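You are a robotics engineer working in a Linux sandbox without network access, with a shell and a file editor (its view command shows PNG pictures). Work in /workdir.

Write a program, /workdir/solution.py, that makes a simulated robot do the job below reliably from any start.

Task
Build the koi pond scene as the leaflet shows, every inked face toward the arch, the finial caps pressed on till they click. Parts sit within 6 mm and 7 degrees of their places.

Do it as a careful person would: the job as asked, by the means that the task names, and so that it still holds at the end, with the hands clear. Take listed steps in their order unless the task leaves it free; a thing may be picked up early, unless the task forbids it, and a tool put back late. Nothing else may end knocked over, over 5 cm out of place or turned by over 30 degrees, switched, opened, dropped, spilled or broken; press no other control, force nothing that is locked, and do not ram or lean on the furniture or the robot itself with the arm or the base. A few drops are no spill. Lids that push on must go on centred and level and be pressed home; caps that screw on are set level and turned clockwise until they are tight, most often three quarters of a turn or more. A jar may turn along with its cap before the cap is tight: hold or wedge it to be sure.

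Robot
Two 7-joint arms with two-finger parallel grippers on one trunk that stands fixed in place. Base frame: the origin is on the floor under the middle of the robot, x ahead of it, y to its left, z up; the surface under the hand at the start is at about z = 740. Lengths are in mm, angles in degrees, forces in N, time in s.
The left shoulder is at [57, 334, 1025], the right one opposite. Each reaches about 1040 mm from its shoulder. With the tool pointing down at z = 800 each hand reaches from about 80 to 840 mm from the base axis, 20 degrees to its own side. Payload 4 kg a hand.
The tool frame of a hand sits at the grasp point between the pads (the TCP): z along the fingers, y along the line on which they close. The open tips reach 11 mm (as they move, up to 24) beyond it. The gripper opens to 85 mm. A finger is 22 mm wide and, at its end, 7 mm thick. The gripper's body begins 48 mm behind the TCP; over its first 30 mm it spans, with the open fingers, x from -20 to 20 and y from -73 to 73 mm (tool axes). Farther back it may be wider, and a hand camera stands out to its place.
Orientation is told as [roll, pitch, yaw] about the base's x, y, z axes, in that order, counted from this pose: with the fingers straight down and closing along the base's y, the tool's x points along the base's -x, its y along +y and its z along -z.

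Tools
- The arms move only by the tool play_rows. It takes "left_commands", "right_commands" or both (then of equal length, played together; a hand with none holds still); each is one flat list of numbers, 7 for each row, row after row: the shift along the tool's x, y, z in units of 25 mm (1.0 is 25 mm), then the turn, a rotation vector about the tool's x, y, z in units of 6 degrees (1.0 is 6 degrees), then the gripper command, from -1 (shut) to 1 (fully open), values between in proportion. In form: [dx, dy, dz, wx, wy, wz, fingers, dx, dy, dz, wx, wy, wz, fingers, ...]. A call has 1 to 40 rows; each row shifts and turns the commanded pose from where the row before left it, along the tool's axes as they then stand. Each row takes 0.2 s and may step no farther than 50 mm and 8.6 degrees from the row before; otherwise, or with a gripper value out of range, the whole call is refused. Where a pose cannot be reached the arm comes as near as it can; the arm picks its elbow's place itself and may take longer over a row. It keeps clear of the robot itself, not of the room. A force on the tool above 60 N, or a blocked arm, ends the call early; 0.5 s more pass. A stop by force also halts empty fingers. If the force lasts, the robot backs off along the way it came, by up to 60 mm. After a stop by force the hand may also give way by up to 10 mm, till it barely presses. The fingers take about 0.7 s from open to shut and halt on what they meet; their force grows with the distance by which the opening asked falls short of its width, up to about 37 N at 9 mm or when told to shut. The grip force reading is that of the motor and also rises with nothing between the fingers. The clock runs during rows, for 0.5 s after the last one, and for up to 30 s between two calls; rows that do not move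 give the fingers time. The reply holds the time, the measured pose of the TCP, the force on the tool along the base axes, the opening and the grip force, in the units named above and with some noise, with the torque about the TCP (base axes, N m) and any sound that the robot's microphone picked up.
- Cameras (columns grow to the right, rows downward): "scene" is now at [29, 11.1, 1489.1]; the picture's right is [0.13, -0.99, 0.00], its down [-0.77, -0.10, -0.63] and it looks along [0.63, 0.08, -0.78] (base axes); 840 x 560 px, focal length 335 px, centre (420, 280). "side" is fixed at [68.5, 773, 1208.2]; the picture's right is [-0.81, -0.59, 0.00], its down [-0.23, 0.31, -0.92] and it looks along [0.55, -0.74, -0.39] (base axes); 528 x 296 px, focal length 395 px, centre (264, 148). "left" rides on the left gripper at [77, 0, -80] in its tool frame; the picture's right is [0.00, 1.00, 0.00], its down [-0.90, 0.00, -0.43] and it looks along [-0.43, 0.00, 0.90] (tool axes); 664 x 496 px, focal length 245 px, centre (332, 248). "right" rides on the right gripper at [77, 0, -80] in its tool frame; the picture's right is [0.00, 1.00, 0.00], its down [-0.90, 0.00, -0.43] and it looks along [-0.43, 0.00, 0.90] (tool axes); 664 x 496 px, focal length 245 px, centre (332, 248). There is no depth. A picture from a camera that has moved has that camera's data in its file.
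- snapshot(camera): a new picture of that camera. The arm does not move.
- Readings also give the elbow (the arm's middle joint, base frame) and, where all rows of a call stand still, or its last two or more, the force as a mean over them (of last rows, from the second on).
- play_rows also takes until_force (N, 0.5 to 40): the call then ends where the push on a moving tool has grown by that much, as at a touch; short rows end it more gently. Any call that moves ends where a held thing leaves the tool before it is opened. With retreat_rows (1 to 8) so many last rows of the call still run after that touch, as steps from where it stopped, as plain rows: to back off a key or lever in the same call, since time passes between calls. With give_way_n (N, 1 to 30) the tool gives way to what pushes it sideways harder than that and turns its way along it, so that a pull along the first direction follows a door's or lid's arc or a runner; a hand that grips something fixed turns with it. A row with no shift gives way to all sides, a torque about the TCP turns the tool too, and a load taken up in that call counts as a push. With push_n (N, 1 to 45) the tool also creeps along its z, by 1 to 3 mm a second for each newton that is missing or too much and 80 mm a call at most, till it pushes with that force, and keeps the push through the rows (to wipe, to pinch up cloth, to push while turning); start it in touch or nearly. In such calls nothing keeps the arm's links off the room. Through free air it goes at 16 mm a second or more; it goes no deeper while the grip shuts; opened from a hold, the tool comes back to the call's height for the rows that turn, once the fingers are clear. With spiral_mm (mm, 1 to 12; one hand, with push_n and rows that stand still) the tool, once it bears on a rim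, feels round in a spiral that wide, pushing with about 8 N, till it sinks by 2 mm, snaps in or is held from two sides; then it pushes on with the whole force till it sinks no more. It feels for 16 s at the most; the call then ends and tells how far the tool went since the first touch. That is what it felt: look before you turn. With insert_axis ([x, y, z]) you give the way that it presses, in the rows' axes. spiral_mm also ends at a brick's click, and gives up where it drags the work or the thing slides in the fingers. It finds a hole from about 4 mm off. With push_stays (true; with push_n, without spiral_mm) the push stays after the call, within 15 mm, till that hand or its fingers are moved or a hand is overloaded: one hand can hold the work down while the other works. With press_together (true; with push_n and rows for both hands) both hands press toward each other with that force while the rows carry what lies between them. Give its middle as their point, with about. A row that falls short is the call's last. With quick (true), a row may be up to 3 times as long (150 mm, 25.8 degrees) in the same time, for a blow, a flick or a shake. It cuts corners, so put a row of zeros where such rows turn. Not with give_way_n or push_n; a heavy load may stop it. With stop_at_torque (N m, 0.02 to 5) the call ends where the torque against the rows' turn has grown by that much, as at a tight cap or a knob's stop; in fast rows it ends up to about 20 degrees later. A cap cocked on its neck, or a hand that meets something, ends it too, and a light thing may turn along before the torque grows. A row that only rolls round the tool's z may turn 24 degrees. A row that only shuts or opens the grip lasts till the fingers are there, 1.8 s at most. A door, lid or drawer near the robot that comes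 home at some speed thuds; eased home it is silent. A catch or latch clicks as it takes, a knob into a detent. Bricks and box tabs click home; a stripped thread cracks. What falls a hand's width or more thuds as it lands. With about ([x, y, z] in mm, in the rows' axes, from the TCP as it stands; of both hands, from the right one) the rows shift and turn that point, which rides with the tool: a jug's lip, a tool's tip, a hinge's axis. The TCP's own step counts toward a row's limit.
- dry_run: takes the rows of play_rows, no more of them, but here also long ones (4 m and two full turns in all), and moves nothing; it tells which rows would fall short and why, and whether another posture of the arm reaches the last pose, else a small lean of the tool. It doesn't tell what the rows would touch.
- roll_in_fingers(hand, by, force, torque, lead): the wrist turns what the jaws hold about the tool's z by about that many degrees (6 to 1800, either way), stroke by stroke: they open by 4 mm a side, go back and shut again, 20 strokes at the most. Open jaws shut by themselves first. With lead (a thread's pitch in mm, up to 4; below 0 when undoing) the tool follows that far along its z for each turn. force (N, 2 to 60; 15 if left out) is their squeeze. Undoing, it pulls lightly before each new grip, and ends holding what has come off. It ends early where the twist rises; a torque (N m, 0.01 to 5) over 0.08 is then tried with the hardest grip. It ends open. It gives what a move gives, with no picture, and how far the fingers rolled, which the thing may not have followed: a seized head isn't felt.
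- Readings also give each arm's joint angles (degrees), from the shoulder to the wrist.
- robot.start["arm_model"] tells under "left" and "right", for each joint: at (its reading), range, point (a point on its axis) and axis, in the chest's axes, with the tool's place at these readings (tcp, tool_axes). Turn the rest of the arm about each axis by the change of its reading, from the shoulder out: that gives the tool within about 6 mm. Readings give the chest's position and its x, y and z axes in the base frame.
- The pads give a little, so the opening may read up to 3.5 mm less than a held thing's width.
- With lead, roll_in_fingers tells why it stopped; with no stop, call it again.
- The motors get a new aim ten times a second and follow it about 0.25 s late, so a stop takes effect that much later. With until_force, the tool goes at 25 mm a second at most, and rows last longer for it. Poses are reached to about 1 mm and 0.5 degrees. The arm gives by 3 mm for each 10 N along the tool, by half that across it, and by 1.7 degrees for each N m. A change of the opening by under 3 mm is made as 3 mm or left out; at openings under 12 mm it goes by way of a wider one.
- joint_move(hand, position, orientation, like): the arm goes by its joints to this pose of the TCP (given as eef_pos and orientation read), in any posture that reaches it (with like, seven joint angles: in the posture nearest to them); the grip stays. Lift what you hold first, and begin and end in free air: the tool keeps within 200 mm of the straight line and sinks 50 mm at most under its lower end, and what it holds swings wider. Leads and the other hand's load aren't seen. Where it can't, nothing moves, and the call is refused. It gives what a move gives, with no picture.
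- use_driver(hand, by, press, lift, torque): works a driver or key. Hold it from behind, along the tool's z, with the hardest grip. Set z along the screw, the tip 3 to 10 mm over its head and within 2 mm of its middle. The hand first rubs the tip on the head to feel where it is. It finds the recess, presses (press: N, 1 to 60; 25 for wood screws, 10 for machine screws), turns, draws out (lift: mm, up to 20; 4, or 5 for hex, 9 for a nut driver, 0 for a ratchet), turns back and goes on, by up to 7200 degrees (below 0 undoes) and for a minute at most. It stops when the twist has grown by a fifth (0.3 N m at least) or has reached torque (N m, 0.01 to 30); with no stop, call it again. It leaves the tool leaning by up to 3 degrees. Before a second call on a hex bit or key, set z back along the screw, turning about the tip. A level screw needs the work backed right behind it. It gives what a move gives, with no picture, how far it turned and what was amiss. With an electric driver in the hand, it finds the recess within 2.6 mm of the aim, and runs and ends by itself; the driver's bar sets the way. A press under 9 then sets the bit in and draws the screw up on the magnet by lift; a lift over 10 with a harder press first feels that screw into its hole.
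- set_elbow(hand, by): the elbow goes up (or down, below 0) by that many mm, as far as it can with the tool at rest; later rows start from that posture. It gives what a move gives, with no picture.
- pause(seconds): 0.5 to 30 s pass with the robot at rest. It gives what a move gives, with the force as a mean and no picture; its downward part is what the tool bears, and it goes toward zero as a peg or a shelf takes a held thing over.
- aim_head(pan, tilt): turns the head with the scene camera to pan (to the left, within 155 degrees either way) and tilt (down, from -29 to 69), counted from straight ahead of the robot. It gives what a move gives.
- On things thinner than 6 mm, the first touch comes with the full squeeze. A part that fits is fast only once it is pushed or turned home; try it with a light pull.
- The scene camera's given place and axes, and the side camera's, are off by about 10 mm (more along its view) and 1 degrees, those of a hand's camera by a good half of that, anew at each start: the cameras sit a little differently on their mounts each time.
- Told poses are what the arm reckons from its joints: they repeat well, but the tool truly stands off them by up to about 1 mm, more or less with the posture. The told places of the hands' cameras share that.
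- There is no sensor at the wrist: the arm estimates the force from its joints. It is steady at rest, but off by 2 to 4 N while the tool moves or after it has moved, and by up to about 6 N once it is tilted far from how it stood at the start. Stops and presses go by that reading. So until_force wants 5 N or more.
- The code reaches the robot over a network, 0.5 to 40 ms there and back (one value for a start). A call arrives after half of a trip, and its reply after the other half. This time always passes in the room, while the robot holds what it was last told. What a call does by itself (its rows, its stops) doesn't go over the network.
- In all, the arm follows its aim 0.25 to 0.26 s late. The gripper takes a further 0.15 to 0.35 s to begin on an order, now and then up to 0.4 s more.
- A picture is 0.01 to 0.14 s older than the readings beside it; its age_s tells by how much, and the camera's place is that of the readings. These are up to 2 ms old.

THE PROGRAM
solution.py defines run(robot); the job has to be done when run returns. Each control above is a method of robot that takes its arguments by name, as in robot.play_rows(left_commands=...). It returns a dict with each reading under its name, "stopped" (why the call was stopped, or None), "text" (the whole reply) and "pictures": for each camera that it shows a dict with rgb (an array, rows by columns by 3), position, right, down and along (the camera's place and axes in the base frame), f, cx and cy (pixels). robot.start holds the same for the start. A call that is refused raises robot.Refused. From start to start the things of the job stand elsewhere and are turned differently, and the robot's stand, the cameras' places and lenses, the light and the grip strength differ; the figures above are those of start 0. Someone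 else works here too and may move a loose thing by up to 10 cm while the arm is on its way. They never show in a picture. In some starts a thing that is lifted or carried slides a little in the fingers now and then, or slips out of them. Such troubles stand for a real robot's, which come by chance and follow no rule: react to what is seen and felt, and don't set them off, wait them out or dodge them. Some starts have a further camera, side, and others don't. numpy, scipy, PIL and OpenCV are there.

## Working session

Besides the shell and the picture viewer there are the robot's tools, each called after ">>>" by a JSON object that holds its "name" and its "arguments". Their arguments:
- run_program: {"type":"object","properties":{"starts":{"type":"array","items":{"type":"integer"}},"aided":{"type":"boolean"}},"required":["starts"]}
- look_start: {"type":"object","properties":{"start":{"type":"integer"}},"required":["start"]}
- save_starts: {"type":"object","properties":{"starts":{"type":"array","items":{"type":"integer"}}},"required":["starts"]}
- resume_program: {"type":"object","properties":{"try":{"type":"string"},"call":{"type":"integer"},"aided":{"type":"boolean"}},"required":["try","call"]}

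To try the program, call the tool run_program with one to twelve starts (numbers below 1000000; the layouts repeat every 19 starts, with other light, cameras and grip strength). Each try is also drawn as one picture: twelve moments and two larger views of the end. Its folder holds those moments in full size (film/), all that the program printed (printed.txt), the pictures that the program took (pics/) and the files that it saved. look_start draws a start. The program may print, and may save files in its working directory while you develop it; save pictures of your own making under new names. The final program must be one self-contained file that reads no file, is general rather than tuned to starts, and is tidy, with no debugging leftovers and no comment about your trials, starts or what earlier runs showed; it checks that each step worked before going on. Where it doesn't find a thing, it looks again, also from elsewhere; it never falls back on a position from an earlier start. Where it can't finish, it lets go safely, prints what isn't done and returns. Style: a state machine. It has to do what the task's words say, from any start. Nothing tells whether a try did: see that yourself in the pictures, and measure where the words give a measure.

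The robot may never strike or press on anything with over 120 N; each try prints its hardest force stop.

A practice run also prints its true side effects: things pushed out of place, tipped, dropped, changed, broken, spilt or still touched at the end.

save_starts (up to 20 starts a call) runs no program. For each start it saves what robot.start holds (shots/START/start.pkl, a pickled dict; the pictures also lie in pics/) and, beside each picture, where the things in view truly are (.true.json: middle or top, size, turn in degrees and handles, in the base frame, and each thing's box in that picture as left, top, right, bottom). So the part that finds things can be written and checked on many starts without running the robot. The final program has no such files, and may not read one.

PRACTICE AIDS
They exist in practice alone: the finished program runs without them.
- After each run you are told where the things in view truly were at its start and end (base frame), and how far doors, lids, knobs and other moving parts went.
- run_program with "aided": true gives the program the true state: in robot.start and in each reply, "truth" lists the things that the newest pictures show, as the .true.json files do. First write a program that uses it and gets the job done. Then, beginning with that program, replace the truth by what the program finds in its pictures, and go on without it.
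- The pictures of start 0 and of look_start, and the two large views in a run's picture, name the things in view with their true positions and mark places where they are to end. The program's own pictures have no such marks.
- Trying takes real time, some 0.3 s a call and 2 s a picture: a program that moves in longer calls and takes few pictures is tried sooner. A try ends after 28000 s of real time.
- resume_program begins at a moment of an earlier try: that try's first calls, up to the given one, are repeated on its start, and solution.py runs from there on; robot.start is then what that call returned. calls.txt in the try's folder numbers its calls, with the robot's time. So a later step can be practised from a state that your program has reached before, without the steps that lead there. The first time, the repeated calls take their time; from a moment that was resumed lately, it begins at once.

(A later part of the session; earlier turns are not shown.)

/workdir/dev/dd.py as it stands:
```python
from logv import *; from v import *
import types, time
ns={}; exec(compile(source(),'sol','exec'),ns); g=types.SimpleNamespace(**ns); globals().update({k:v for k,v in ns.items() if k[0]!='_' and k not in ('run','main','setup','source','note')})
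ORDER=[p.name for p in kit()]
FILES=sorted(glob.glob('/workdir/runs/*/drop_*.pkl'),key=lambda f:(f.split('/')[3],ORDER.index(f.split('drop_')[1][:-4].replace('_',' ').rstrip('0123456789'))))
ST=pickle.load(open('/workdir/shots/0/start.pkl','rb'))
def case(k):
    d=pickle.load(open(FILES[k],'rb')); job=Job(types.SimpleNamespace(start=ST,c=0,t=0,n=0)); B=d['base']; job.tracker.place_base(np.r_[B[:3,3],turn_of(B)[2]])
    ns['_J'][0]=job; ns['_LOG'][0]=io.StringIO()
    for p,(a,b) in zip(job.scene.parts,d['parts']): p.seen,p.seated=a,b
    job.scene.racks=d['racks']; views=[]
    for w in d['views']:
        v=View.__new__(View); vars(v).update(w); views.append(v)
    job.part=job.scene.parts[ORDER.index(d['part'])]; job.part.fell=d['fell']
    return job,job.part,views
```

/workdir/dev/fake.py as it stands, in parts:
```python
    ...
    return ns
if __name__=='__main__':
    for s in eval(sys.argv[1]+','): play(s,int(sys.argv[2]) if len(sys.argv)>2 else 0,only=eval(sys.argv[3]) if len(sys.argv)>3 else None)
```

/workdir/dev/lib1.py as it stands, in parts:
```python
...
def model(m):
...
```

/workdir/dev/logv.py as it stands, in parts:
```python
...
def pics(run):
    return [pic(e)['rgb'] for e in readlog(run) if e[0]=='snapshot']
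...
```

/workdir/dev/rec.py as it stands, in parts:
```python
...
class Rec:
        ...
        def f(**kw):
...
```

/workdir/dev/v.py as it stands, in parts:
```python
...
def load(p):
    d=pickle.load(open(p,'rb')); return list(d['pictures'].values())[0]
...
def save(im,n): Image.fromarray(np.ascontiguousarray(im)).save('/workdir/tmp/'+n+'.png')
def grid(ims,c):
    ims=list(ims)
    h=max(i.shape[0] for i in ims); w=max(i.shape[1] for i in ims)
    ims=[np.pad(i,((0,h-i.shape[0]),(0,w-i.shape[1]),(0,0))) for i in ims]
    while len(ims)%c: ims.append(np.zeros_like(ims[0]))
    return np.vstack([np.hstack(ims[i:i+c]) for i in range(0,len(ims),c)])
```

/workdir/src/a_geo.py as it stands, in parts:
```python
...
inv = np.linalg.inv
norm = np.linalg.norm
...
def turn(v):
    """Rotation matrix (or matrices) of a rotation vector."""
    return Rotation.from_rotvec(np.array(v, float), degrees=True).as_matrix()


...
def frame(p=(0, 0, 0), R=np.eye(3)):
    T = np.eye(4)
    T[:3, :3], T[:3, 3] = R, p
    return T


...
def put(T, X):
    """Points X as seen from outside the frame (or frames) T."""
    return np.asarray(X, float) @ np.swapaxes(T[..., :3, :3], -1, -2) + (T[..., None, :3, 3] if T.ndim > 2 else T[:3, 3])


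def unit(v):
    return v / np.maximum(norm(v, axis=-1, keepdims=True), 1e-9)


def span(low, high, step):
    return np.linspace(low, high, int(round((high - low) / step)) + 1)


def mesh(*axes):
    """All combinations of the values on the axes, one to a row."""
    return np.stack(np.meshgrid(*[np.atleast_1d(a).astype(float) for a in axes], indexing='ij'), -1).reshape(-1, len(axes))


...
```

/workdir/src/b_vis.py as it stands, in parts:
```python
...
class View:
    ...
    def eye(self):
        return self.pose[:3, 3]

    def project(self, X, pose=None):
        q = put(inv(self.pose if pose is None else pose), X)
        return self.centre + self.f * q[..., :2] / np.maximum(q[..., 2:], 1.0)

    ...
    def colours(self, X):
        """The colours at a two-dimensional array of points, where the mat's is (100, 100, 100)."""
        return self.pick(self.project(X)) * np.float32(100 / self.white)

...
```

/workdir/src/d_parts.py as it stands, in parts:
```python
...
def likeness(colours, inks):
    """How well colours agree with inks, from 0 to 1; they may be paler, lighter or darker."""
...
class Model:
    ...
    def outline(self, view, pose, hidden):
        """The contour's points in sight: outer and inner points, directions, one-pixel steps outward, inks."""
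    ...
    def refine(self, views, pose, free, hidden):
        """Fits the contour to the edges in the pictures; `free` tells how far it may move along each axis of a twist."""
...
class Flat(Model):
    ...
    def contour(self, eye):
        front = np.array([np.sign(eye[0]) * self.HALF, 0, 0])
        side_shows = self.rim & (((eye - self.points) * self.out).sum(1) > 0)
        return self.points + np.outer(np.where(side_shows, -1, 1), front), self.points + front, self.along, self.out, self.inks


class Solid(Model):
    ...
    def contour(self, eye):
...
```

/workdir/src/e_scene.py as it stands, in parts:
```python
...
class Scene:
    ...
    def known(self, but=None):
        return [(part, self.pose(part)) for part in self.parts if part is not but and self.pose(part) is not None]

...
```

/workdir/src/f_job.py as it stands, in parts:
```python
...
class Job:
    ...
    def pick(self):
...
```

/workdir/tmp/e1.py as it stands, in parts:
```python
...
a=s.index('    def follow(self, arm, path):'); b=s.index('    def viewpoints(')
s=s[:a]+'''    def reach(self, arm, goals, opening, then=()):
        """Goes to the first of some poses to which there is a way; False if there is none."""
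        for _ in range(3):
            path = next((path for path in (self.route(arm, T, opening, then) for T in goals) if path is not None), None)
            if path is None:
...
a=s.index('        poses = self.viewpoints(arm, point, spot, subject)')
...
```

View /workdir/tmp/a.png

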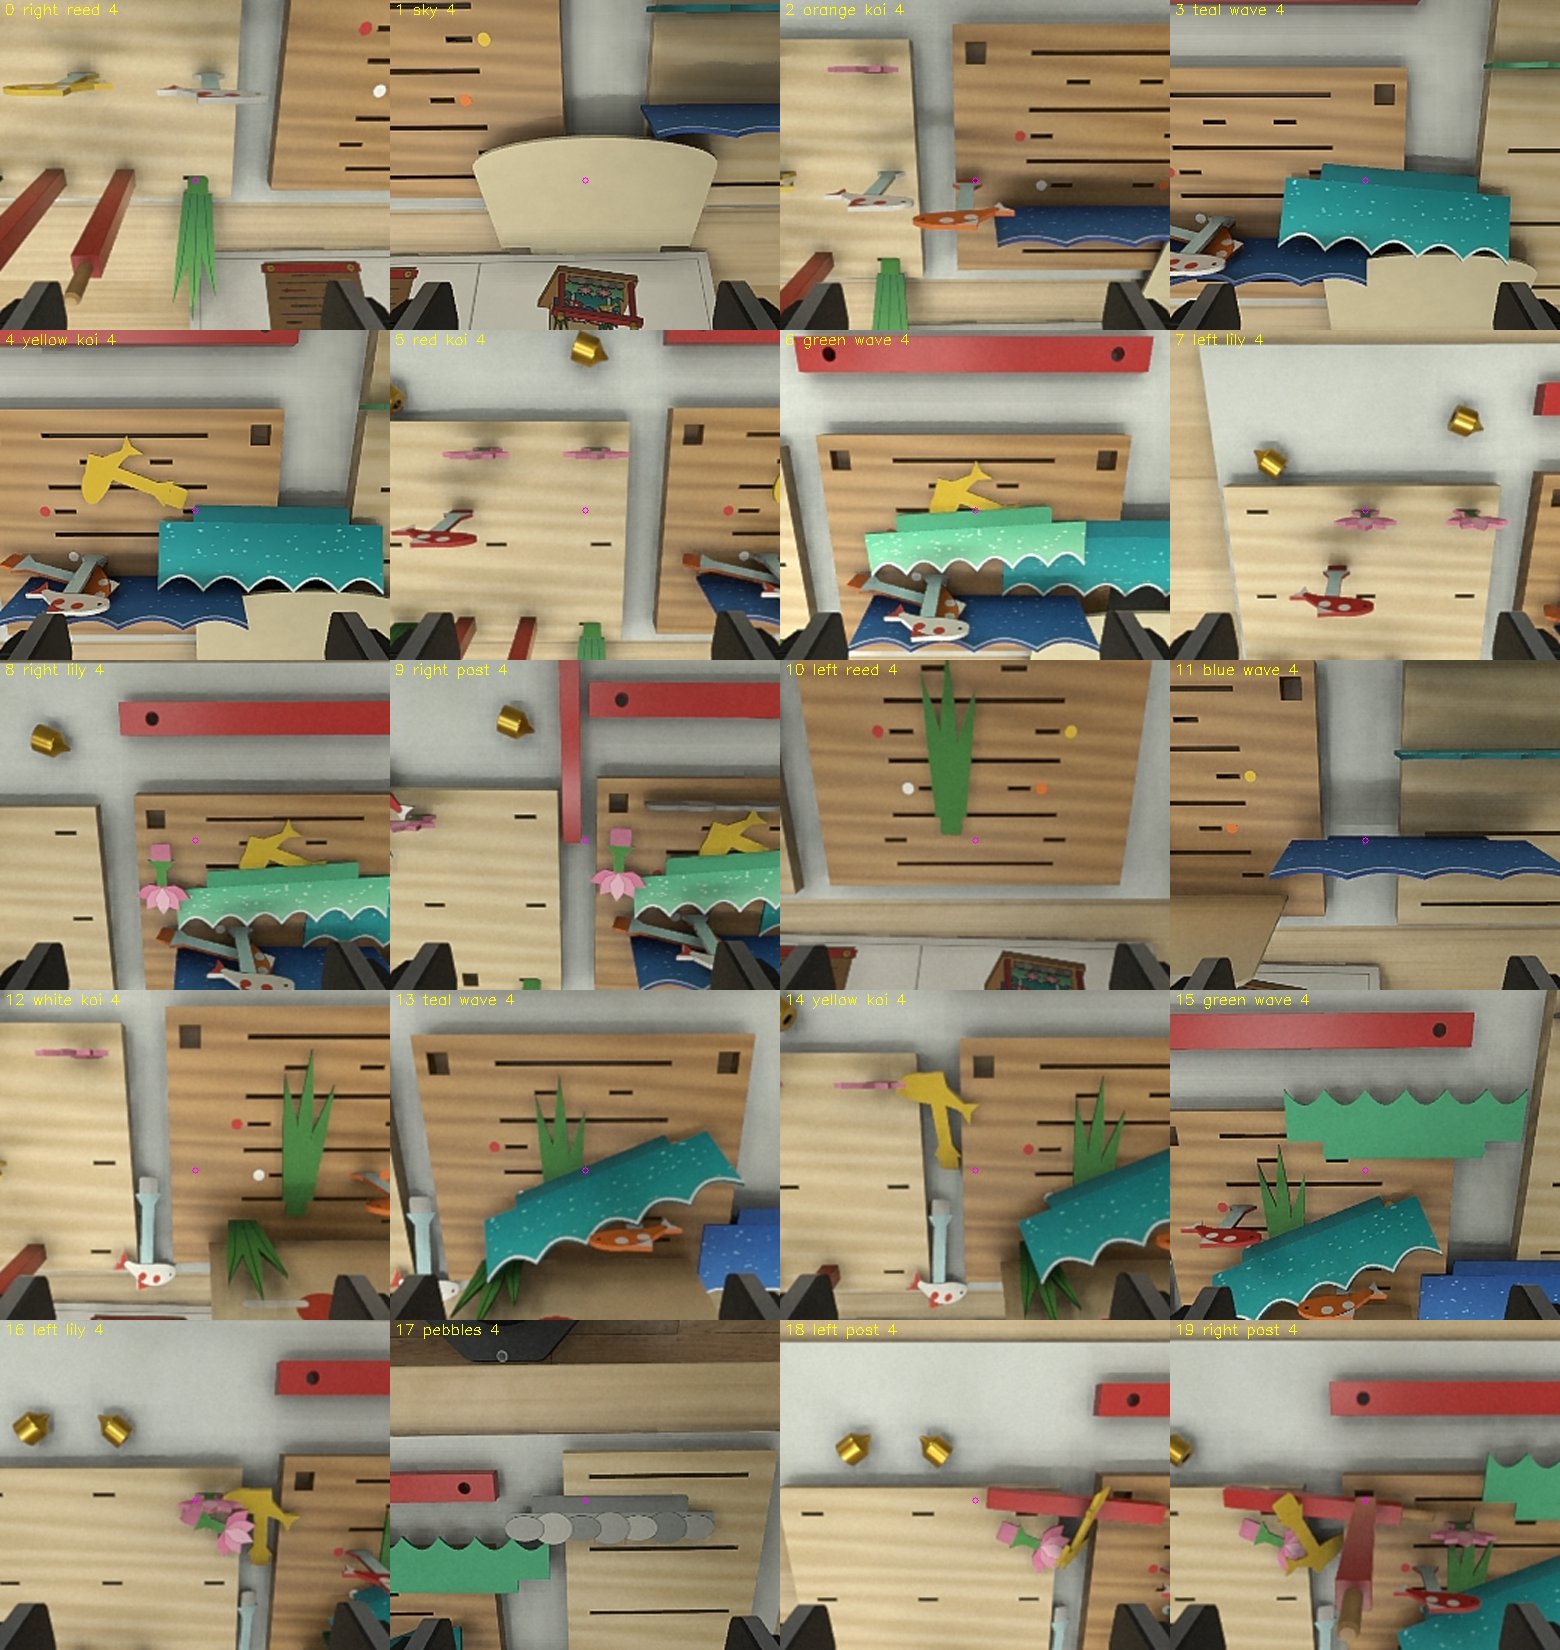

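```bash
cd /workdir; sed -n 1,33p runs/017_start2/notes.txt | cut -c1-170; ls runs/017_start2/pics | head -12; cat dev/logv.py
```

```text
   0    0.0 FIND_BASE   real 0
   2    5.0     joint_move left {} None [] F [0.9, -0.2, -1.4] op 85.1 z 1089.6 q [ -80   26 -101   98   30   78  156]
   4    8.3     joint_move right {} None [] F [0.4, 0.8, -0.7] op 85.1 z 1089.7 q [ -80   27 -101   98   30   79  156]
   8   11.9   look right #1 0 0 [0. 0. 0. 0.] err [0. 0. 0.] q [ 12  40 -62  63  35  95 116]
   8   11.9 SURVEY   real 17
  12   15.4   look right #2 270 300 [615.68  -1.15 764.35   0.11] err [-0.3   0.02 -0.53] q [ 12  54 -56  61  45  82 121]
  16   18.5   look right #3 258 300 [613.81   0.54 765.9    0.13] err [0.12 0.24 0.2 ] q [-18  50 -74  96  58  55 160]
  20   22.0   look right #4 270 300 [614.11   0.45 766.41   0.09] err [0.2  0.2  0.08] q [-44  23 -77 113  43  50 127]
  20   22.0     match post 1 0.76 [  84.57 -227.94   -3.      0.      0.     -0.  ]
  20   22.0     match post 1 0.70 [  95.74 -282.95   -3.      0.      0.     -0.  ]
  20   22.0     match lily 1 0.66 [ -64.57 -249.85   -3.      0.      0.     -0.  ]
  20   22.0     match lily 1 0.64 [ -64.61 -169.78   -3.      0.      0.     -0.  ]
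  20   22.0     match red koi 1 0.69 [ -64.69 -334.97   -3.      0.      0.     -0.  ]
  20   22.0     match yellow koi 1 0.61 [   9.9 -250.1   -3.     0.     0.    -0. ]
  20   22.0     match white koi 1 0.68 [  10.09 -164.9    -3.      0.      0.     -0.  ]
  20   22.0     match orange koi 1 0.68 [  10.23 -334.86   -3.      0.      0.     -0.  ]
  20   22.0     match reed 1 0.64 [  83.4  -175.01   -3.      0.      0.     -0.  ]
  20   22.0     match reed 1 0.38 [  62.48 -181.42   -3.      0.      0.     -0.  ]
  24   26.8   look right #5 267 293 [614.38   0.26 767.38   0.05] err [0.42 0.07 0.28] q [-59  32 -78 123  60  30 143]
  24   26.8     match reed 1 0.48 [  68.22 -184.24   -3.      0.      0.     -0.  ]
  28   31.2   look right #6 290 300 [614.82  -0.   768.47   0.02] err [0.48 0.28 0.98] q [ 14  39 -39 114  94  37  73]
  32   34.0   look right #7 282 300 [614.92  -0.08 768.79  -0.  ] err [0.22 0.35 0.8 ] q [ 31  47 -37  86  64  66  67]
  36   39.2   look right #8 262 267 [615.18  -0.19 768.76  -0.02] err [ 0.8  -0.06  0.44] q [-26  69 -67  80  14  45  73]
  40   42.6   look right #9 292 292 [615.21  -0.23 768.84  -0.02] err [0.58 0.21 1.06] q [  5  55 -44  62  24  66  49]
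  46   50.7   look left #10 286 300 [615.17  -0.12 768.78  -0.01] err [-0.24 -0.43  0.5 ] q [ 12  54 -57  61  45  83 121]
  50   55.0   look left #11 258 300 [614.68   0.64 768.8    0.07] err [ 0.32 -0.39  0.7 ] q [-18  50 -74  96  57  55 161]
  54   58.2   look left #12 279 300 [614.73   0.63 768.77   0.07] err [ 0.59 -0.47  0.55] q [-45  23 -78 113  43  51 127]
  54   58.2     match pebbles 1 0.89 [-154.86  254.79   -3.      0.      0.      0.  ]
  54   58.2     match green wave 1 0.79 [-94.94 254.79  -3.     0.     0.     0.  ]
  54   58.2     match teal wave 1 0.82 [-34.94 254.75  -3.     0.     0.     0.  ]
  54   58.2     match blue wave 1 0.78 [ 24.71 254.77  -3.     0.     0.     0.  ]
  54   58.2     match sky 1 0.65 [ 85.47 254.93  -3.     0.     0.     0.  ]
  58   62.4   look left #13 291 300 [614.84   0.52 768.63   0.06] err [ 0.48 -0.81  0.59] q [ 11  42 -46 114  96  42  73]
000_left.json
000_left.png
000_right.json
000_right.png
000_scene.json
000_scene.png
000_side.json
000_side.png
010_right.json
010_right.png
014_right.json
014_right.png
import pickle, cv2, numpy as np, glob, io, contextlib, os
def readlog(run):
    out=[]
    with open(glob.glob('/workdir/runs/%s/log.pkl'%run)[0],'rb') as f:
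        while True:
            try: out.append(pickle.load(f))
            except Exception: break
    return out
def pic(e):
    p=dict(list(e[2]['pictures'].values())[0]); p['rgb']=cv2.imdecode(p['rgb'],1); return p
class End(BaseException): pass
class Replay:
    """strict: replays calls in order"""
    class Refused(Exception): pass
    def __init__(s,run,upto=None):
        s.log=readlog(run)[:upto]; s.start=s.log[0][2]; s.k=0; s.c=0; s.t=0; s.n=0
    def __getattr__(s,name):
        def f(**kw):
            if s.k+1>=len(s.log): raise End()
            e=s.log[s.k+1]
            if e[0]!=name: print('DIVERGED',s.c+1,e[0],name); raise End()
            s.c+=1; s.k+=1
            if isinstance(e[2],str): raise s.Refused(e[2])
            r=dict(e[2]); s.t=r.get('time_s',s.t)
            if name=='snapshot': r['pictures']={kw['camera']:pic(e)}; s.n+=1
            return r
        return f
def source(job=None):
    return ''.join(open(f).read() for f in sorted(glob.glob('/workdir/src/*.py')))+open('/workdir/dev/rec.py').read()+(open('/workdir/dev/'+job).read() if job else '')
def replay(run,src=None,upto=None):
    """re-runs a program (the run's own if none is given) on the run's log"""
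    ns={}; os.chdir('/workdir/tmp'); exec(compile(src or open(glob.glob('/workdir/runs/%s/solution.py'%run)[0]).read(),'sol','exec'),ns)
    views=[]; V=ns['View']; init=V.__init__
    def hook(self,p): init(self,p); views.append(self)
    V.__init__=hook; ns['Rec']=lambda r:setattr(r,'f',io.BytesIO()) or r; ns['_KEEP']=True
    try: ns['run'](Replay(run,upto))
    except End: pass
    os.chdir('/workdir/dev')
    return ns,views,ns['_J'][0]
def ortho(v,T,y0,y1,z0,z1,s,grid=10,x=-1.5):
    ys=y1-np.arange(int((y1-y0)*s))/s; zs=z1-np.arange(int((z1-z0)*s))/s
    Y,Z=np.meshgrid(ys,zs); X=np.stack([Y*0+x,Y,Z],-1)@T[:3,:3].T+T[:3,3]
    im=v.pick(v.project(X),method=cv2.INTER_CUBIC)
    im=np.clip(255*(np.clip(im,0,255)/255)**.7,0,255).astype(np.uint8)
    if grid:
        for y in range(int(np.ceil(y0/grid))*grid,int(y1)+1,grid):
            for z in range(int(np.ceil(z0/grid))*grid,int(z1)+1,grid):
                cv2.circle(im,(int(round((y1-y)*s)),int(round((z1-z)*s))),2,(0,255,255) if y==0 or z==0 else (255,0,255),-1)
    return im
def pics(run):
    return [pic(e)['rgb'] for e in readlog(run) if e[0]=='snapshot']
def overlay(ns,m,size=440):
    """crops of a logged match with its contour"""
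    n,model,views,T,sc,hid,name=m; out=[]
    for v in views:
        px=v.project(ns['put'](T,model.cloud)); c=(px.min(0)+px.max(0))/2; r=max(np.ptp(px,axis=0).max()*.62,45); k=size/2/r
        M=np.array([[-k,0,size/2+k*c[0]],[0,-k,size/2+k*c[1]]])
        im=cv2.warpAffine(v.rgb,M,(size,size),flags=cv2.INTER_CUBIC); im=np.clip(255*(np.clip(im,0,255)/255)**.75,0,255).astype(np.uint8)
        for q in v.project(ns['put'](T,model.outline(v,T,lambda v,X:np.any([ns['boxes_hide'](b,ns['put'](u,v.eye),ns['put'](u,X)) for u,b in v.hands],0))[0])): cv2.circle(im,tuple(np.int32((M@np.r_[q,1]).round())),1,(0,255,255),-1)
        cv2.putText(im,'#%d %s %.2f'%(getattr(v,'n',0),name,sc),(4,16),0,.55,(255,0,255),2); out.append(im)
    return out
```

```bash
cd /workdir/dev; python - <<'E'
from logv import *; from v import *
P=pics('017_start2'); save(grid([P[3],P[4]],2),'a')
E
```

```text
(no output)
```

View /workdir/tmp/a.png

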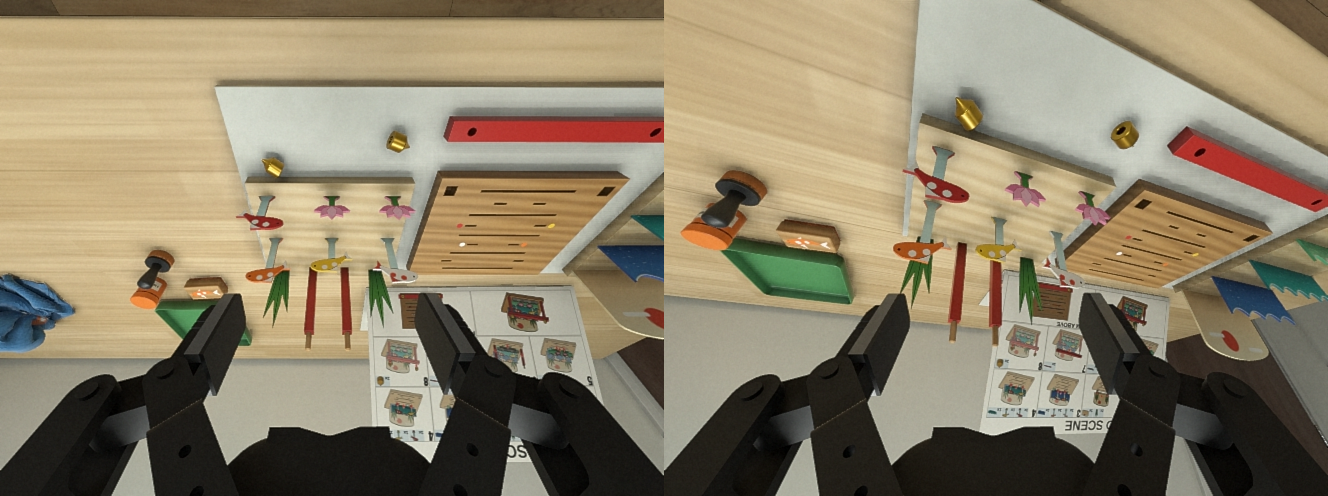

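```bash
cd /workdir/dev; cat > h1.py <<'E'
from dd import *
BINS=16
def edge_maps(view, inks, skip):
    """For each direction in the picture, where a patch of one of the inks ends in that direction."""
    rgb=cv2.GaussianBlur(view.rgb*np.float32(100/view.white),(0,0),0.6)
    like=np.float32(np.max([likeness(rgb,np.array(ink)*k) for ink in inks for k in (1,1.7)],0))*~skip
    at=lambda im,d: cv2.warpAffine(im,np.c_[np.eye(2),-d],im.shape[1::-1],borderMode=cv2.BORDER_REPLICATE)
    maps=[]
    for t in np.arange(BINS)*2*np.pi/BINS:
        n=1.6*np.array([np.cos(t),np.sin(t)]); s=n[::-1]*(1,-1); a=at(rgb,-n)
        change=np.abs(a-at(rgb,n)).sum(2)-np.abs(at(rgb,s)-at(rgb,-s)).sum(2)
        maps.append(at(like,-1.2*n)*np.clip(change/(0.2*a.sum(2)+7),0,1))
    return maps
def attitudes(step,rolls):
    out=[]
    for tilt in span(0,180,step):
        n=max(1,round(360*np.sin(np.radians(tilt))/step))
        for az in np.arange(n)*360/n:
            out+=[(az,tilt,r) for r in rolls]
    return Rotation.from_euler('ZYZ',out,degrees=True).as_matrix()
def hunt(model,views,turns,low,high,rise,skips):
    radius=norm(model.high-model.low)/2; step=max(radius/12,2.)
    xs,ys,zs=(np.arange(a,b,step) for a,b in zip(low,(*high[:2],low[2]+rise+2*radius+2*step)))
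    grid=mesh(zs,xs,ys)[:,[1,2,0]]; stride=np.array([len(ys),1,len(xs)*len(ys)]); centre=np.r_[(low[:2]+high[:2])/2,low[2]+25]
    volumes=[]
    for view,skip in zip(views,skips):
        k=2*int(round(step*view.f/norm(view.eye-centre)))+1; px=view.project(grid).reshape(-1,len(ys),2).astype(np.float32)
        disc=cv2.getStructuringElement(cv2.MORPH_ELLIPSE,(k,k))
        volumes.append([view.pick(px,np.uint8(3.4*cv2.blur(cv2.dilate(m,disc),(k//2+1,)*2)+.5),cv2.INTER_NEAREST).ravel() for m in edge_maps(view,model.palette,skip)])
    found=[]; size=(int(rise/step)+1)*stride[2]; per=84//len(views)
    for R in turns:
        corner=(model.hull@R.T).min(0); total=np.zeros(size,np.uint8)
        for j,(view,volume) in enumerate(zip(views,volumes)):
            X,_,along,out,_=model.contour((view.eye-centre)@R); i=((np.arange(per)+j/len(views))*len(X)/per).astype(int)
            sight=unit(centre-view.eye); n=np.cross(along[i]@R.T,sight); n*=np.sign((n*(out[i]@R.T)).sum(1))[:,None]
            d=view.project(centre+n)-view.project(centre)
            bins=np.round(np.arctan2(d[:,1],d[:,0])*BINS/2/np.pi).astype(int)%BINS
            for b,o in zip(bins.tolist(),(np.round((X[i]@R.T-corner)/step).clip(0).astype(int)@stride).tolist()): total+=volume[b][o:o+size]
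        k=total.argmax(); found.append((total[k]/(3*per*len(views)),frame(grid[k]-corner,R)))
    found.sort(key=lambda f:-f[0])
    return found,step
def prep(model):
    from scipy.spatial import ConvexHull
    model.hull=model.cloud[ConvexHull(model.cloud).vertices]
    model.palette=[tuple(x) for x in np.unique(model.inks[model.rim],axis=0)] if isinstance(model,Flat) else [b[0] for b in model.bodies]
def skip_mask(job,part,view):
    m=np.zeros(view.rgb.shape[:2],np.uint8)
    for p,T in job.scene.known(part):
        if likeness(np.array(p.model.ink,float),part.model.ink)>.2:
            X=put(T,p.model.cloud); X=X[X[:,2]>job.scene.top-3] if not p.rests else X
            for u in view.project(X): cv2.circle(m,np.int32(u),4,1,-1)
    return m>0
def show(views,model,T,txt,size=300):
    out=[]
    for v in views:
        px=v.project(put(T,model.cloud)); c=(px.min(0)+px.max(0))/2; r=max(np.ptp(px,axis=0).max()*.62,60); k=size/2/r
        M=np.array([[-k,0,size/2+k*c[0]],[0,-k,size/2+k*c[1]]]); im=np.uint8(cv2.warpAffine(v.rgb,M,(size,size),flags=cv2.INTER_CUBIC).clip(0,255))
        for q in v.project(put(T,model.contour(put(inv(T),v.eye))[0])): cv2.circle(im,tuple(np.int32((M@np.r_[q,1]).round())),1,(255,0,255),-1)
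        cv2.putText(im,txt,(4,16),0,.5,(0,0,255),2); out.append(im)
    return out
if __name__=='__main__':
    for k in eval(sys.argv[1]):
        job,part,views=case(k); m=part.model; prep(m); t0=time.time(); views=views[:3]
        r=110+norm(m.high-m.low)/2; g0=job.scene.ground-5
        turns=attitudes(12,span(0,348,12))@turn((0,-90,0)) if isinstance(m,Flat) else attitudes(7,(0,45))
        found,step=hunt(m,views,turns,np.r_[part.fell[:2]-r,g0],np.r_[part.fell[:2]+r,0],34,[skip_mask(job,part,v) for v in views])
        print(k,part.name,len(turns),'%.1f s'%(time.time()-t0),np.round([f[0] for f in found[:200:25]],2),flush=True)
        pickle.dump((found[:600],step),open('/workdir/tmp/h%d.pkl'%k,'wb'))
E
export OMP_NUM_THREADS=1 OPENBLAS_NUM_THREADS=1; (python h1.py "range(0,20,2)" & python h1.py "range(1,20,2)"; wait)
cat > h2.py <<'E'
from h1 import *
ims=[]
for k in range(20):
    job,part,views=case(k); found,step=pickle.load(open('/workdir/tmp/h%d.pkl'%k,'rb')); ims+=show(views[:1],part.model,found[0][1],'%d %s %.2f'%(k,part.name,found[0][0]))
save(grid(ims,5),'a')
E
python h2.py
```

```text
1 sky 8640 4.8 s [0.92 0.87 0.84 0.82 0.81 0.81 0.8  0.8 ]
0 right reed 8640 5.0 s [0.69 0.67 0.67 0.66 0.66 0.65 0.65 0.64]
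3 teal wave 8640 4.7 s [0.98 0.95 0.92 0.9  0.89 0.88 0.87 0.87]
2 orange koi 8640 5.3 s [0.98 0.94 0.92 0.92 0.9  0.9  0.89 0.88]
5 red koi 8640 5.8 s [0.94 0.88 0.87 0.86 0.85 0.85 0.84 0.83]
4 yellow koi 8640 6.0 s [0.89 0.85 0.84 0.83 0.83 0.82 0.81 0.81]
6 green wave 8640 4.6 s [0.77 0.71 0.67 0.65 0.64 0.63 0.62 0.61]
7 left lily 8640 6.5 s [0.89 0.84 0.81 0.79 0.77 0.75 0.74 0.73]
9 right post 1698 4.4 s [0.94 0.91 0.9  0.89 0.88 0.87 0.87 0.85]
8 right lily 8640 6.7 s [0.9  0.85 0.82 0.81 0.79 0.79 0.78 0.77]
11 blue wave 8640 4.5 s [0.98 0.92 0.9  0.88 0.87 0.86 0.85 0.83]
10 left reed 8640 5.0 s [0.93 0.85 0.82 0.8  0.78 0.77 0.76 0.75]
13 teal wave 8640 4.8 s [0.97 0.88 0.86 0.85 0.85 0.84 0.83 0.82]
12 white koi 8640 5.4 s [0.92 0.89 0.87 0.87 0.86 0.85 0.84 0.84]
15 green wave 8640 4.8 s [0.75 0.64 0.58 0.56 0.54 0.53 0.52 0.51]
14 yellow koi 8640 5.7 s [0.94 0.9  0.89 0.89 0.88 0.88 0.87 0.87]
17 pebbles 8640 4.8 s [0.94 0.91 0.89 0.88 0.87 0.86 0.85 0.85]
19 right post 1698 4.4 s [0.98 0.94 0.94 0.94 0.93 0.92 0.92 0.92]
16 left lily 8640 6.4 s [0.75 0.69 0.67 0.66 0.65 0.64 0.64 0.63]
18 left post 1698 4.3 s [0.98 0.94 0.93 0.92 0.92 0.91 0.9  0.9 ]
```

View /workdir/tmp/a.png

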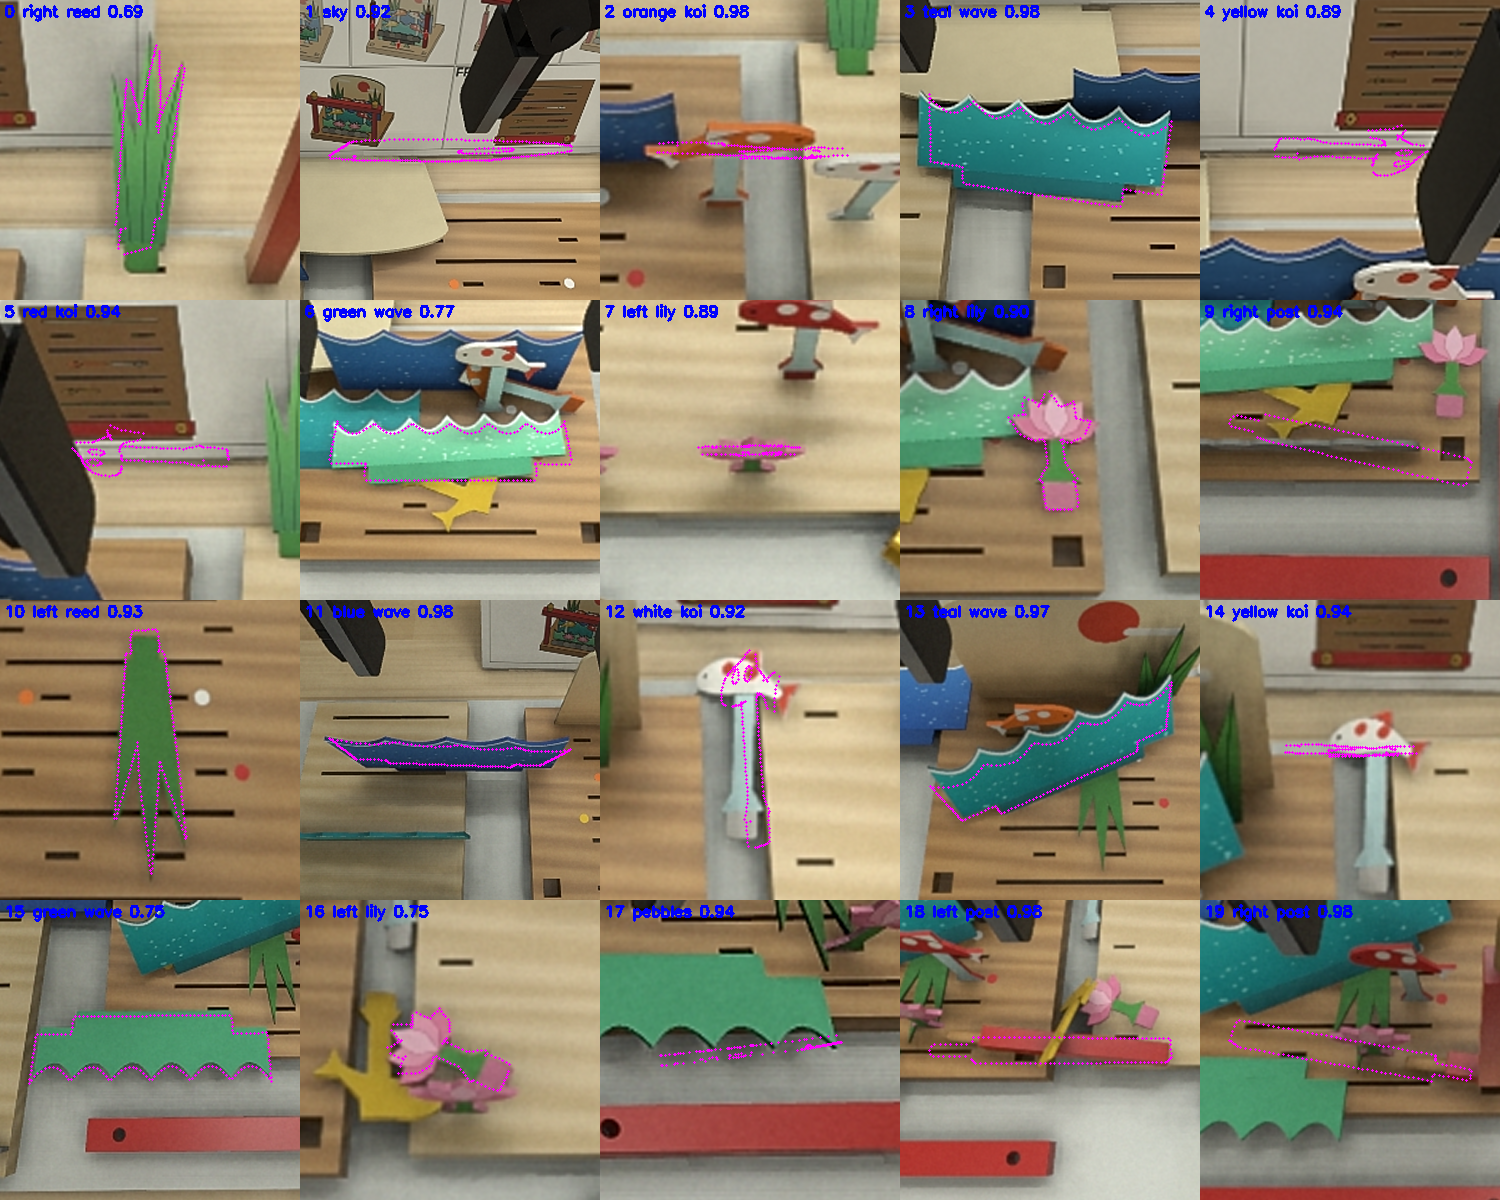

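```bash
cd /workdir/dev; cat > h3.py <<'E'
from h1 import *
import functools
def edge_maps(view, ink, skip):
    rgb=cv2.GaussianBlur(view.rgb*np.float32(100/view.white),(0,0),0.6)
    like=np.float32(np.maximum(likeness(rgb,ink),likeness(rgb,1.7*np.array(ink))))*~skip
    at=lambda im,d: cv2.warpAffine(im,np.c_[np.eye(2),-d],im.shape[1::-1],borderMode=cv2.BORDER_REPLICATE)
    maps=[]
    for t in np.arange(BINS)*2*np.pi/BINS:
        n=1.6*np.array([np.cos(t),np.sin(t)]); s=n[::-1]*(1,-1); a=at(rgb,-n); l=at(like,-1.2*n)
        change=np.abs(a-at(rgb,n)).sum(2)-np.abs(at(rgb,s)-at(rgb,-s)).sum(2)
        maps.append(l*np.clip(change/(0.2*a.sum(2)+7),0,1))
    return maps
def contour(model,eye):
    X,inner,along,out,inks=model.contour(eye)
    if isinstance(model,Flat) and eye[0]>0:
        r=model.rim|(np.ptp(model.points[:,1])>100)&(model.inks==model.ink).all(1); return X[r],inner[r],along[r],out[r],np.tile(model.ink,(r.sum(),1))
    return X,inner,along,out,inks
def facing(model,eye): return np.sqrt(abs(unit(eye)[0])) if isinstance(model,Flat) else np.sqrt(norm(unit(eye)[:2]))
def hunt(model,views,turns,low,high,rise,skips):
    radius=norm(model.high-model.low)/2; step=np.clip(radius/13,2.,6)
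    xs,ys,zs=(np.arange(a,b,step) for a,b in zip(low,(*high[:2],low[2]+rise+2*radius+2*step)))
    grid=mesh(zs,xs,ys)[:,[1,2,0]]; stride=np.array([len(ys),1,len(xs)*len(ys)]); centre=np.r_[(low[:2]+high[:2])/2,low[2]+25]
    @functools.cache
    def volume(j,ink):
        view=views[j]
        k=2*int(round(step*view.f/norm(view.eye-centre)))+1; px=view.project(grid).reshape(-1,len(ys),2).astype(np.float32)
        disc=cv2.getStructuringElement(cv2.MORPH_ELLIPSE,(k,k))
        return [view.pick(px,np.uint8(2.99*cv2.blur(cv2.dilate(m,disc),(k//2+1,)*2)+.5),cv2.INTER_NEAREST).ravel() for m in edge_maps(view,ink,skips[j])]
    found=[]; size=(int(rise/step)+1)*stride[2]
    for R in turns:
        corner=(model.hull@R.T).min(0); total=np.zeros(size,np.uint8); count=0
        for j,view in enumerate(views):
            eye=(view.eye-centre)@R; per=int(85/len(views)*facing(model,eye)); count+=per
            X,_,along,out,inks=contour(model,eye); i=((np.arange(per)+j/len(views))*len(X)/max(per,1)).astype(int)
            sight=unit(centre-view.eye); n=np.cross(along[i]@R.T,sight); n*=np.sign((n*(out[i]@R.T)).sum(1))[:,None]
            d=view.project(centre+n)-view.project(centre)
            bins=np.round(np.arctan2(d[:,1],d[:,0])*BINS/2/np.pi).astype(int)%BINS
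            for b,o,ink in zip(bins.tolist(),(np.round((X[i]@R.T-corner)/step).clip(0).astype(int)@stride).tolist(),inks[i].tolist()): total+=volume(j,tuple(ink))[b][o:o+size]
        k=total.argmax(); found.append(((total[k]/3-.4*count)/85,frame(grid[k]-corner,R)))
    found.sort(key=lambda f:-f[0])
    return found,step
if __name__=='__main__':
    for k in eval(sys.argv[1]):
        job,part,views=case(k); m=part.model; prep(m); t0=time.time()
        r=100+norm(m.high-m.low)/2; g0=job.scene.ground-5
        turns=attitudes(12,span(0,348,12))@turn((0,-90,0)) if isinstance(m,Flat) else attitudes(7,(0,45))
        found,step=hunt(m,views,turns,np.r_[part.fell[:2]-r,g0],np.r_[part.fell[:2]+r,0],34,[skip_mask(job,part,v) for v in views])
        print(k,part.name,len(turns),'%.1f s'%(time.time()-t0),np.round([f[0] for f in found[:200:25]],2),flush=True)
        pickle.dump((found[:600],step),open('/workdir/tmp/h%d.pkl'%k,'wb'))
E
export OMP_NUM_THREADS=1 OPENBLAS_NUM_THREADS=1; (python h3.py "range(0,20,2)" & python h3.py "range(1,20,2)"; wait); python h2.py
```

```text
0 right reed 8640 7.0 s [0.11 0.07 0.07 0.06 0.06 0.05 0.05 0.05]
1 sky 8640 8.9 s [0.31 0.18 0.17 0.16 0.15 0.15 0.15 0.14]
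3 teal wave 8640 6.8 s [0.44 0.34 0.28 0.25 0.23 0.22 0.21 0.2 ]
2 orange koi 8640 10.6 s [0.25 0.11 0.1  0.09 0.08 0.08 0.07 0.07]
5 red koi 8640 10.7 s [0.14 0.07 0.05 0.05 0.04 0.03 0.03 0.03]
4 yellow koi 8640 10.8 s [0.46 0.31 0.26 0.23 0.21 0.2  0.18 0.17]
6 green wave 8640 6.8 s [0.23 0.15 0.1  0.09 0.07 0.07 0.06 0.05]
7 left lily 8640 10.0 s [0.12 0.08 0.07 0.06 0.05 0.05 0.04 0.04]
9 right post 1698 7.8 s [0.41 0.29 0.25 0.22 0.19 0.16 0.15 0.13]
8 right lily 8640 10.3 s [0.36 0.19 0.15 0.13 0.12 0.1  0.09 0.09]
11 blue wave 8640 7.3 s [0.31 0.19 0.17 0.15 0.14 0.13 0.12 0.11]
10 left reed 8640 7.3 s [0.45 0.28 0.24 0.21 0.19 0.18 0.17 0.16]
13 teal wave 8640 7.2 s [0.4  0.25 0.22 0.2  0.19 0.18 0.17 0.16]
12 white koi 8640 11.1 s [0.32 0.24 0.22 0.2  0.19 0.18 0.18 0.17]
15 green wave 8640 7.1 s [ 0.2   0.07  0.02  0.01  0.   -0.   -0.01 -0.01]
17 pebbles 8640 6.9 s [0.36 0.29 0.28 0.25 0.24 0.23 0.22 0.21]
14 yellow koi 8640 11.6 s [0.37 0.22 0.18 0.17 0.15 0.13 0.12 0.11]
19 right post 1698 7.9 s [0.45 0.34 0.3  0.28 0.25 0.22 0.2  0.19]
16 left lily 8640 10.4 s [ 0.09  0.03  0.02  0.01  0.01  0.   -0.   -0.  ]
18 left post 1698 7.8 s [0.48 0.38 0.33 0.27 0.25 0.22 0.2  0.18]
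```

View /workdir/tmp/a.png

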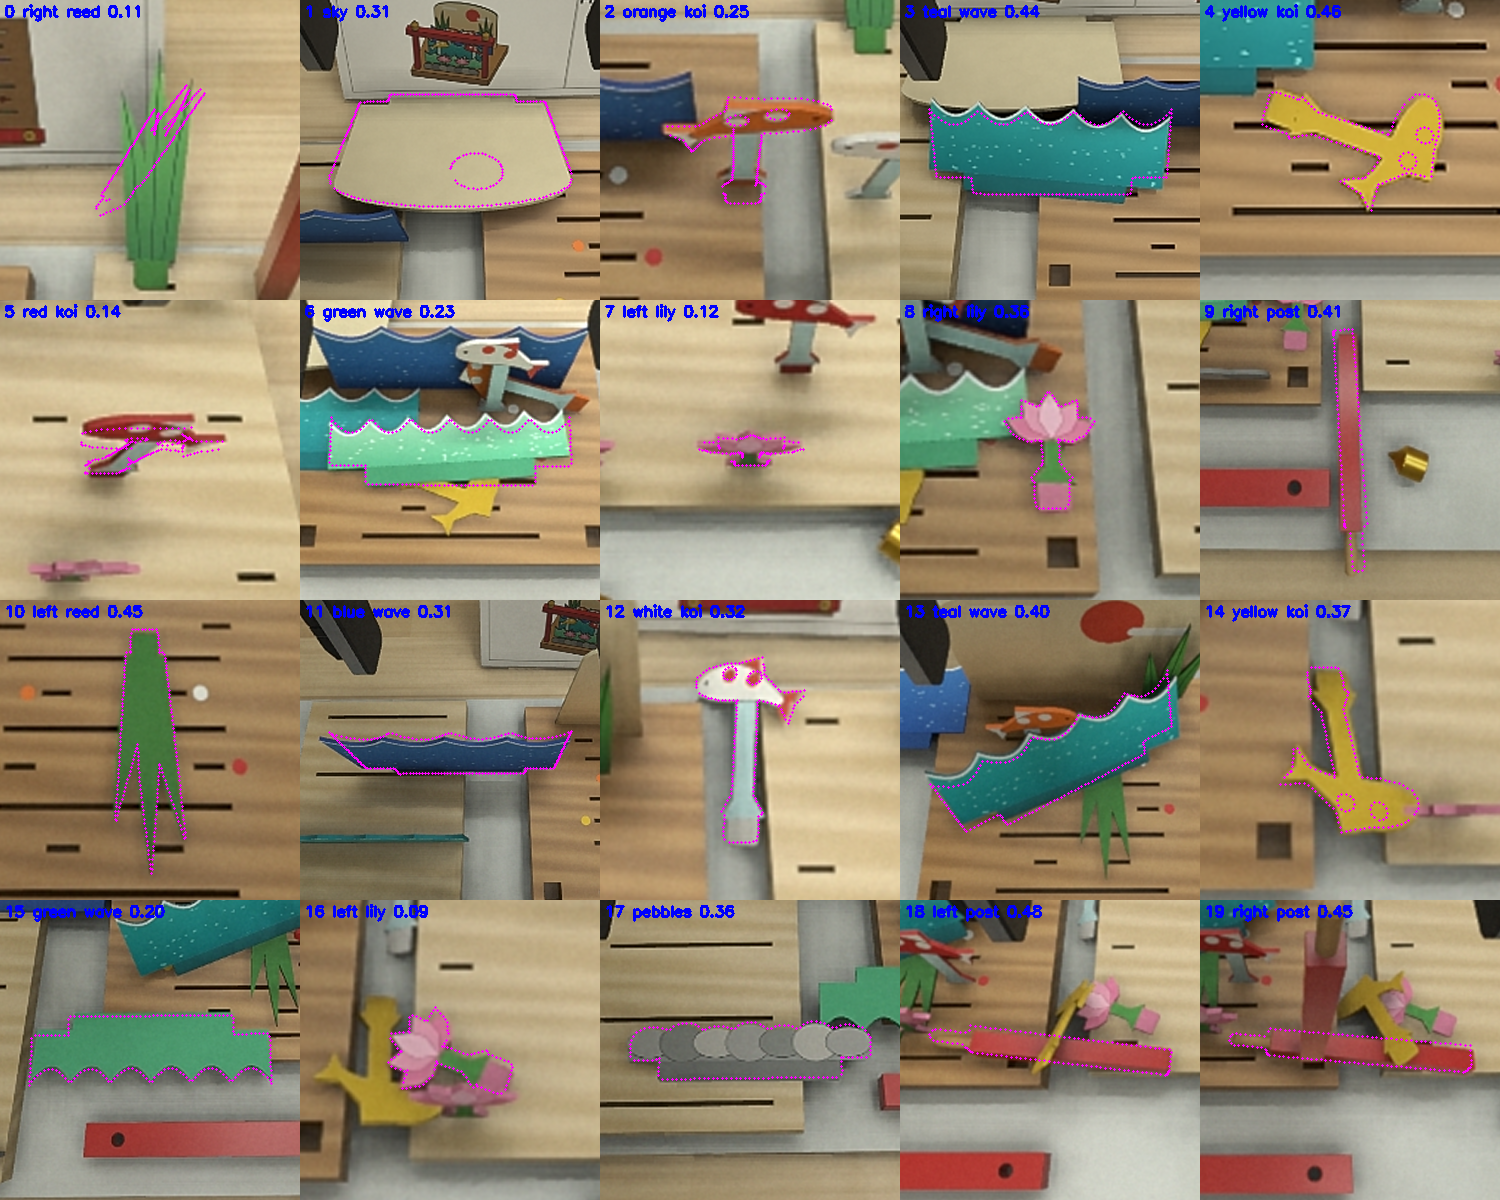

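```bash
cd /workdir/dev; cat > h4.py <<'E'
from h3 import *
for k in range(1,20):
    job,part,views=case(k); m=part.model; found,step=pickle.load(open('/workdir/tmp/h%d.pkl'%k,'rb')); T=found[0][1]; hid=job.scene.sight(part)
    for _ in range(3): T=m.refine(views,T,np.ones(6)*8,hid)
    out=[]
    for v in views:
        X,inner,along,across,inks=m.outline(v,T,hid); i=(inks==m.ink).all(1)
        c=v.colours(put(T,inner-2.5*across)[None])[0][i]; c=np.median(c,0); out.append('%s %.2f %.2f'%(c.round().astype(int),c.sum()/sum(m.ink),likeness(c*sum(m.ink)/c.sum(),m.ink)))
    print(k,part.name,m.ink,'nz %.2f'%T[2,0],' | '.join(out))
job,part,views=case(0); v=views[0]; print(v.white)
for v in views: print(v.colours(put(job.scene.base,mesh(span(100,150,10),-170,-8))[None]).round()[0].tolist())
E
python h4.py
```

```text
1 sky (88, 78, 62) nz 0.92 [100  94  80] 1.20 0.99 | [103  97  82] 1.24 0.99 | [107 101  86] 1.29 0.99 | [114 107  92] 1.38 0.99
2 orange koi (86, 42, 16) nz 0.01 [83 43 22] 1.02 0.99 | [88 49 29] 1.15 0.98 | [83 42 20] 1.01 0.98 | [87 42 15] 1.00 1.00
3 teal wave (15, 49, 47) nz 0.90 [24 72 74] 1.52 0.94 | [28 78 82] 1.69 0.88 | [23 73 76] 1.55 0.88 | [30 78 82] 1.71 0.88
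4 yellow koi (88, 68, 17) nz 1.00 [119 100  36] 1.48 0.97 | [120 101  36] 1.48 0.97 | [117  98  34] 1.44 0.97 | [112  94  33] 1.38 0.96
5 red koi (63, 18, 16) nz 0.07 [72 32 26] 1.35 0.94 | [74 41 32] 1.51 0.84 | [69 45 36] 1.54 0.45 | [80 22 19] 1.25 1.00
6 green wave (36, 58, 41) nz -1.00 [ 85 124 107] 2.34 0.69 | [ 68 103  88] 1.91 0.65 | [ 73 117  97] 2.12 0.62 | [ 73 112  95] 2.07 0.66
7 left lily (74, 43, 54) nz -0.09 [94 61 70] 1.32 0.97 | [99 69 73] 1.41 0.87 | [96 65 73] 1.37 0.95 | [98 64 73] 1.37 0.95
8 right lily (74, 43, 54) nz -0.98 [121  75  93] 1.69 0.99 | [133  82 103] 1.86 0.98 | [126  79  98] 1.77 0.98 | [136  88 107] 1.94 0.99
9 right post (74, 24, 20) nz -1.00 [98 49 50] 1.66 0.94 | [96 37 34] 1.42 0.99 | [110  39  36] 1.57 0.98 | [103  37  36] 1.49 0.98
10 left reed (28, 46, 22) nz 1.00 [43 71 39] 1.59 0.91 | [47 77 43] 1.74 0.89 | [44 73 40] 1.63 0.89 | [47 77 43] 1.73 0.88
11 blue wave (20, 36, 55) nz 0.04 [26 40 63] 1.17 0.94 | [24 37 58] 1.07 0.95 | [26 37 56] 1.07 0.93 | [21 36 55] 1.01 1.00
12 white koi (85, 80, 75) nz -0.85 [132 128 128] 1.62 0.93 | [112 110 110] 1.38 0.89 | [127 123 121] 1.55 0.97 | [124 118 116] 1.49 0.98
13 teal wave (15, 49, 47) nz -0.56 [25 72 72] 1.52 0.96 | [25 79 82] 1.68 0.90 | [22 72 73] 1.51 0.94 | [30 86 88] 1.84 0.94
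14 yellow koi (88, 68, 17) nz 0.90 [116  91  35] 1.40 0.99 | [128 107  41] 1.60 0.98 | [103  83  31] 1.26 1.00 | [115  98  38] 1.45 0.97
15 green wave (36, 58, 41) nz -0.97 [50 95 73] 1.62 0.46 | [51 99 76] 1.68 0.42 | [43 85 64] 1.43 0.45 | [51 92 70] 1.57 0.63
16 left lily (74, 43, 54) nz -0.98 [121  74  92] 1.68 1.00 | [150  90 115] 2.08 0.98 | [154  97 119] 2.16 1.00 | [138  84 106] 1.92 0.98
17 pebbles (37, 36, 32) nz 0.99 [73 73 73] 2.08 0.74 | [81 82 82] 2.33 0.73 | [69 69 68] 1.96 0.82 | [80 80 79] 2.28 0.80
18 left post (74, 24, 20) nz -1.00 [111  49  47] 1.76 0.99 | [107  41  37] 1.56 1.00 | [110  42  36] 1.59 1.00 | [72 29 27] 1.09 1.00
19 right post (74, 24, 20) nz -1.00 [102  46  38] 1.57 0.98 | [98 36 31] 1.40 1.00 | [97 48 46] 1.62 1.00 | [79 33 30] 1.20 0.99
[168.98 171.07 160.18]
[[44.0, 74.0, 43.0], [43.0, 74.0, 48.0], [46.0, 77.0, 50.0], [48.0, 81.0, 49.0], [52.0, 86.0, 52.0], [55.0, 90.0, 55.0]]
[[45.0, 73.0, 45.0], [47.0, 82.0, 51.0], [52.0, 86.0, 55.0], [53.0, 81.0, 50.0], [45.0, 64.0, 37.0], [62.0, 69.0, 47.0]]
[[43.0, 74.0, 42.0], [41.0, 73.0, 46.0], [44.0, 77.0, 48.0], [47.0, 81.0, 49.0], [50.0, 84.0, 51.0], [51.0, 85.0, 51.0]]
[[97.0, 91.0, 86.0], [80.0, 30.0, 22.0], [69.0, 28.0, 20.0], [82.0, 33.0, 24.0], [71.0, 38.0, 28.0], [127.0, 139.0, 128.0]]
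```

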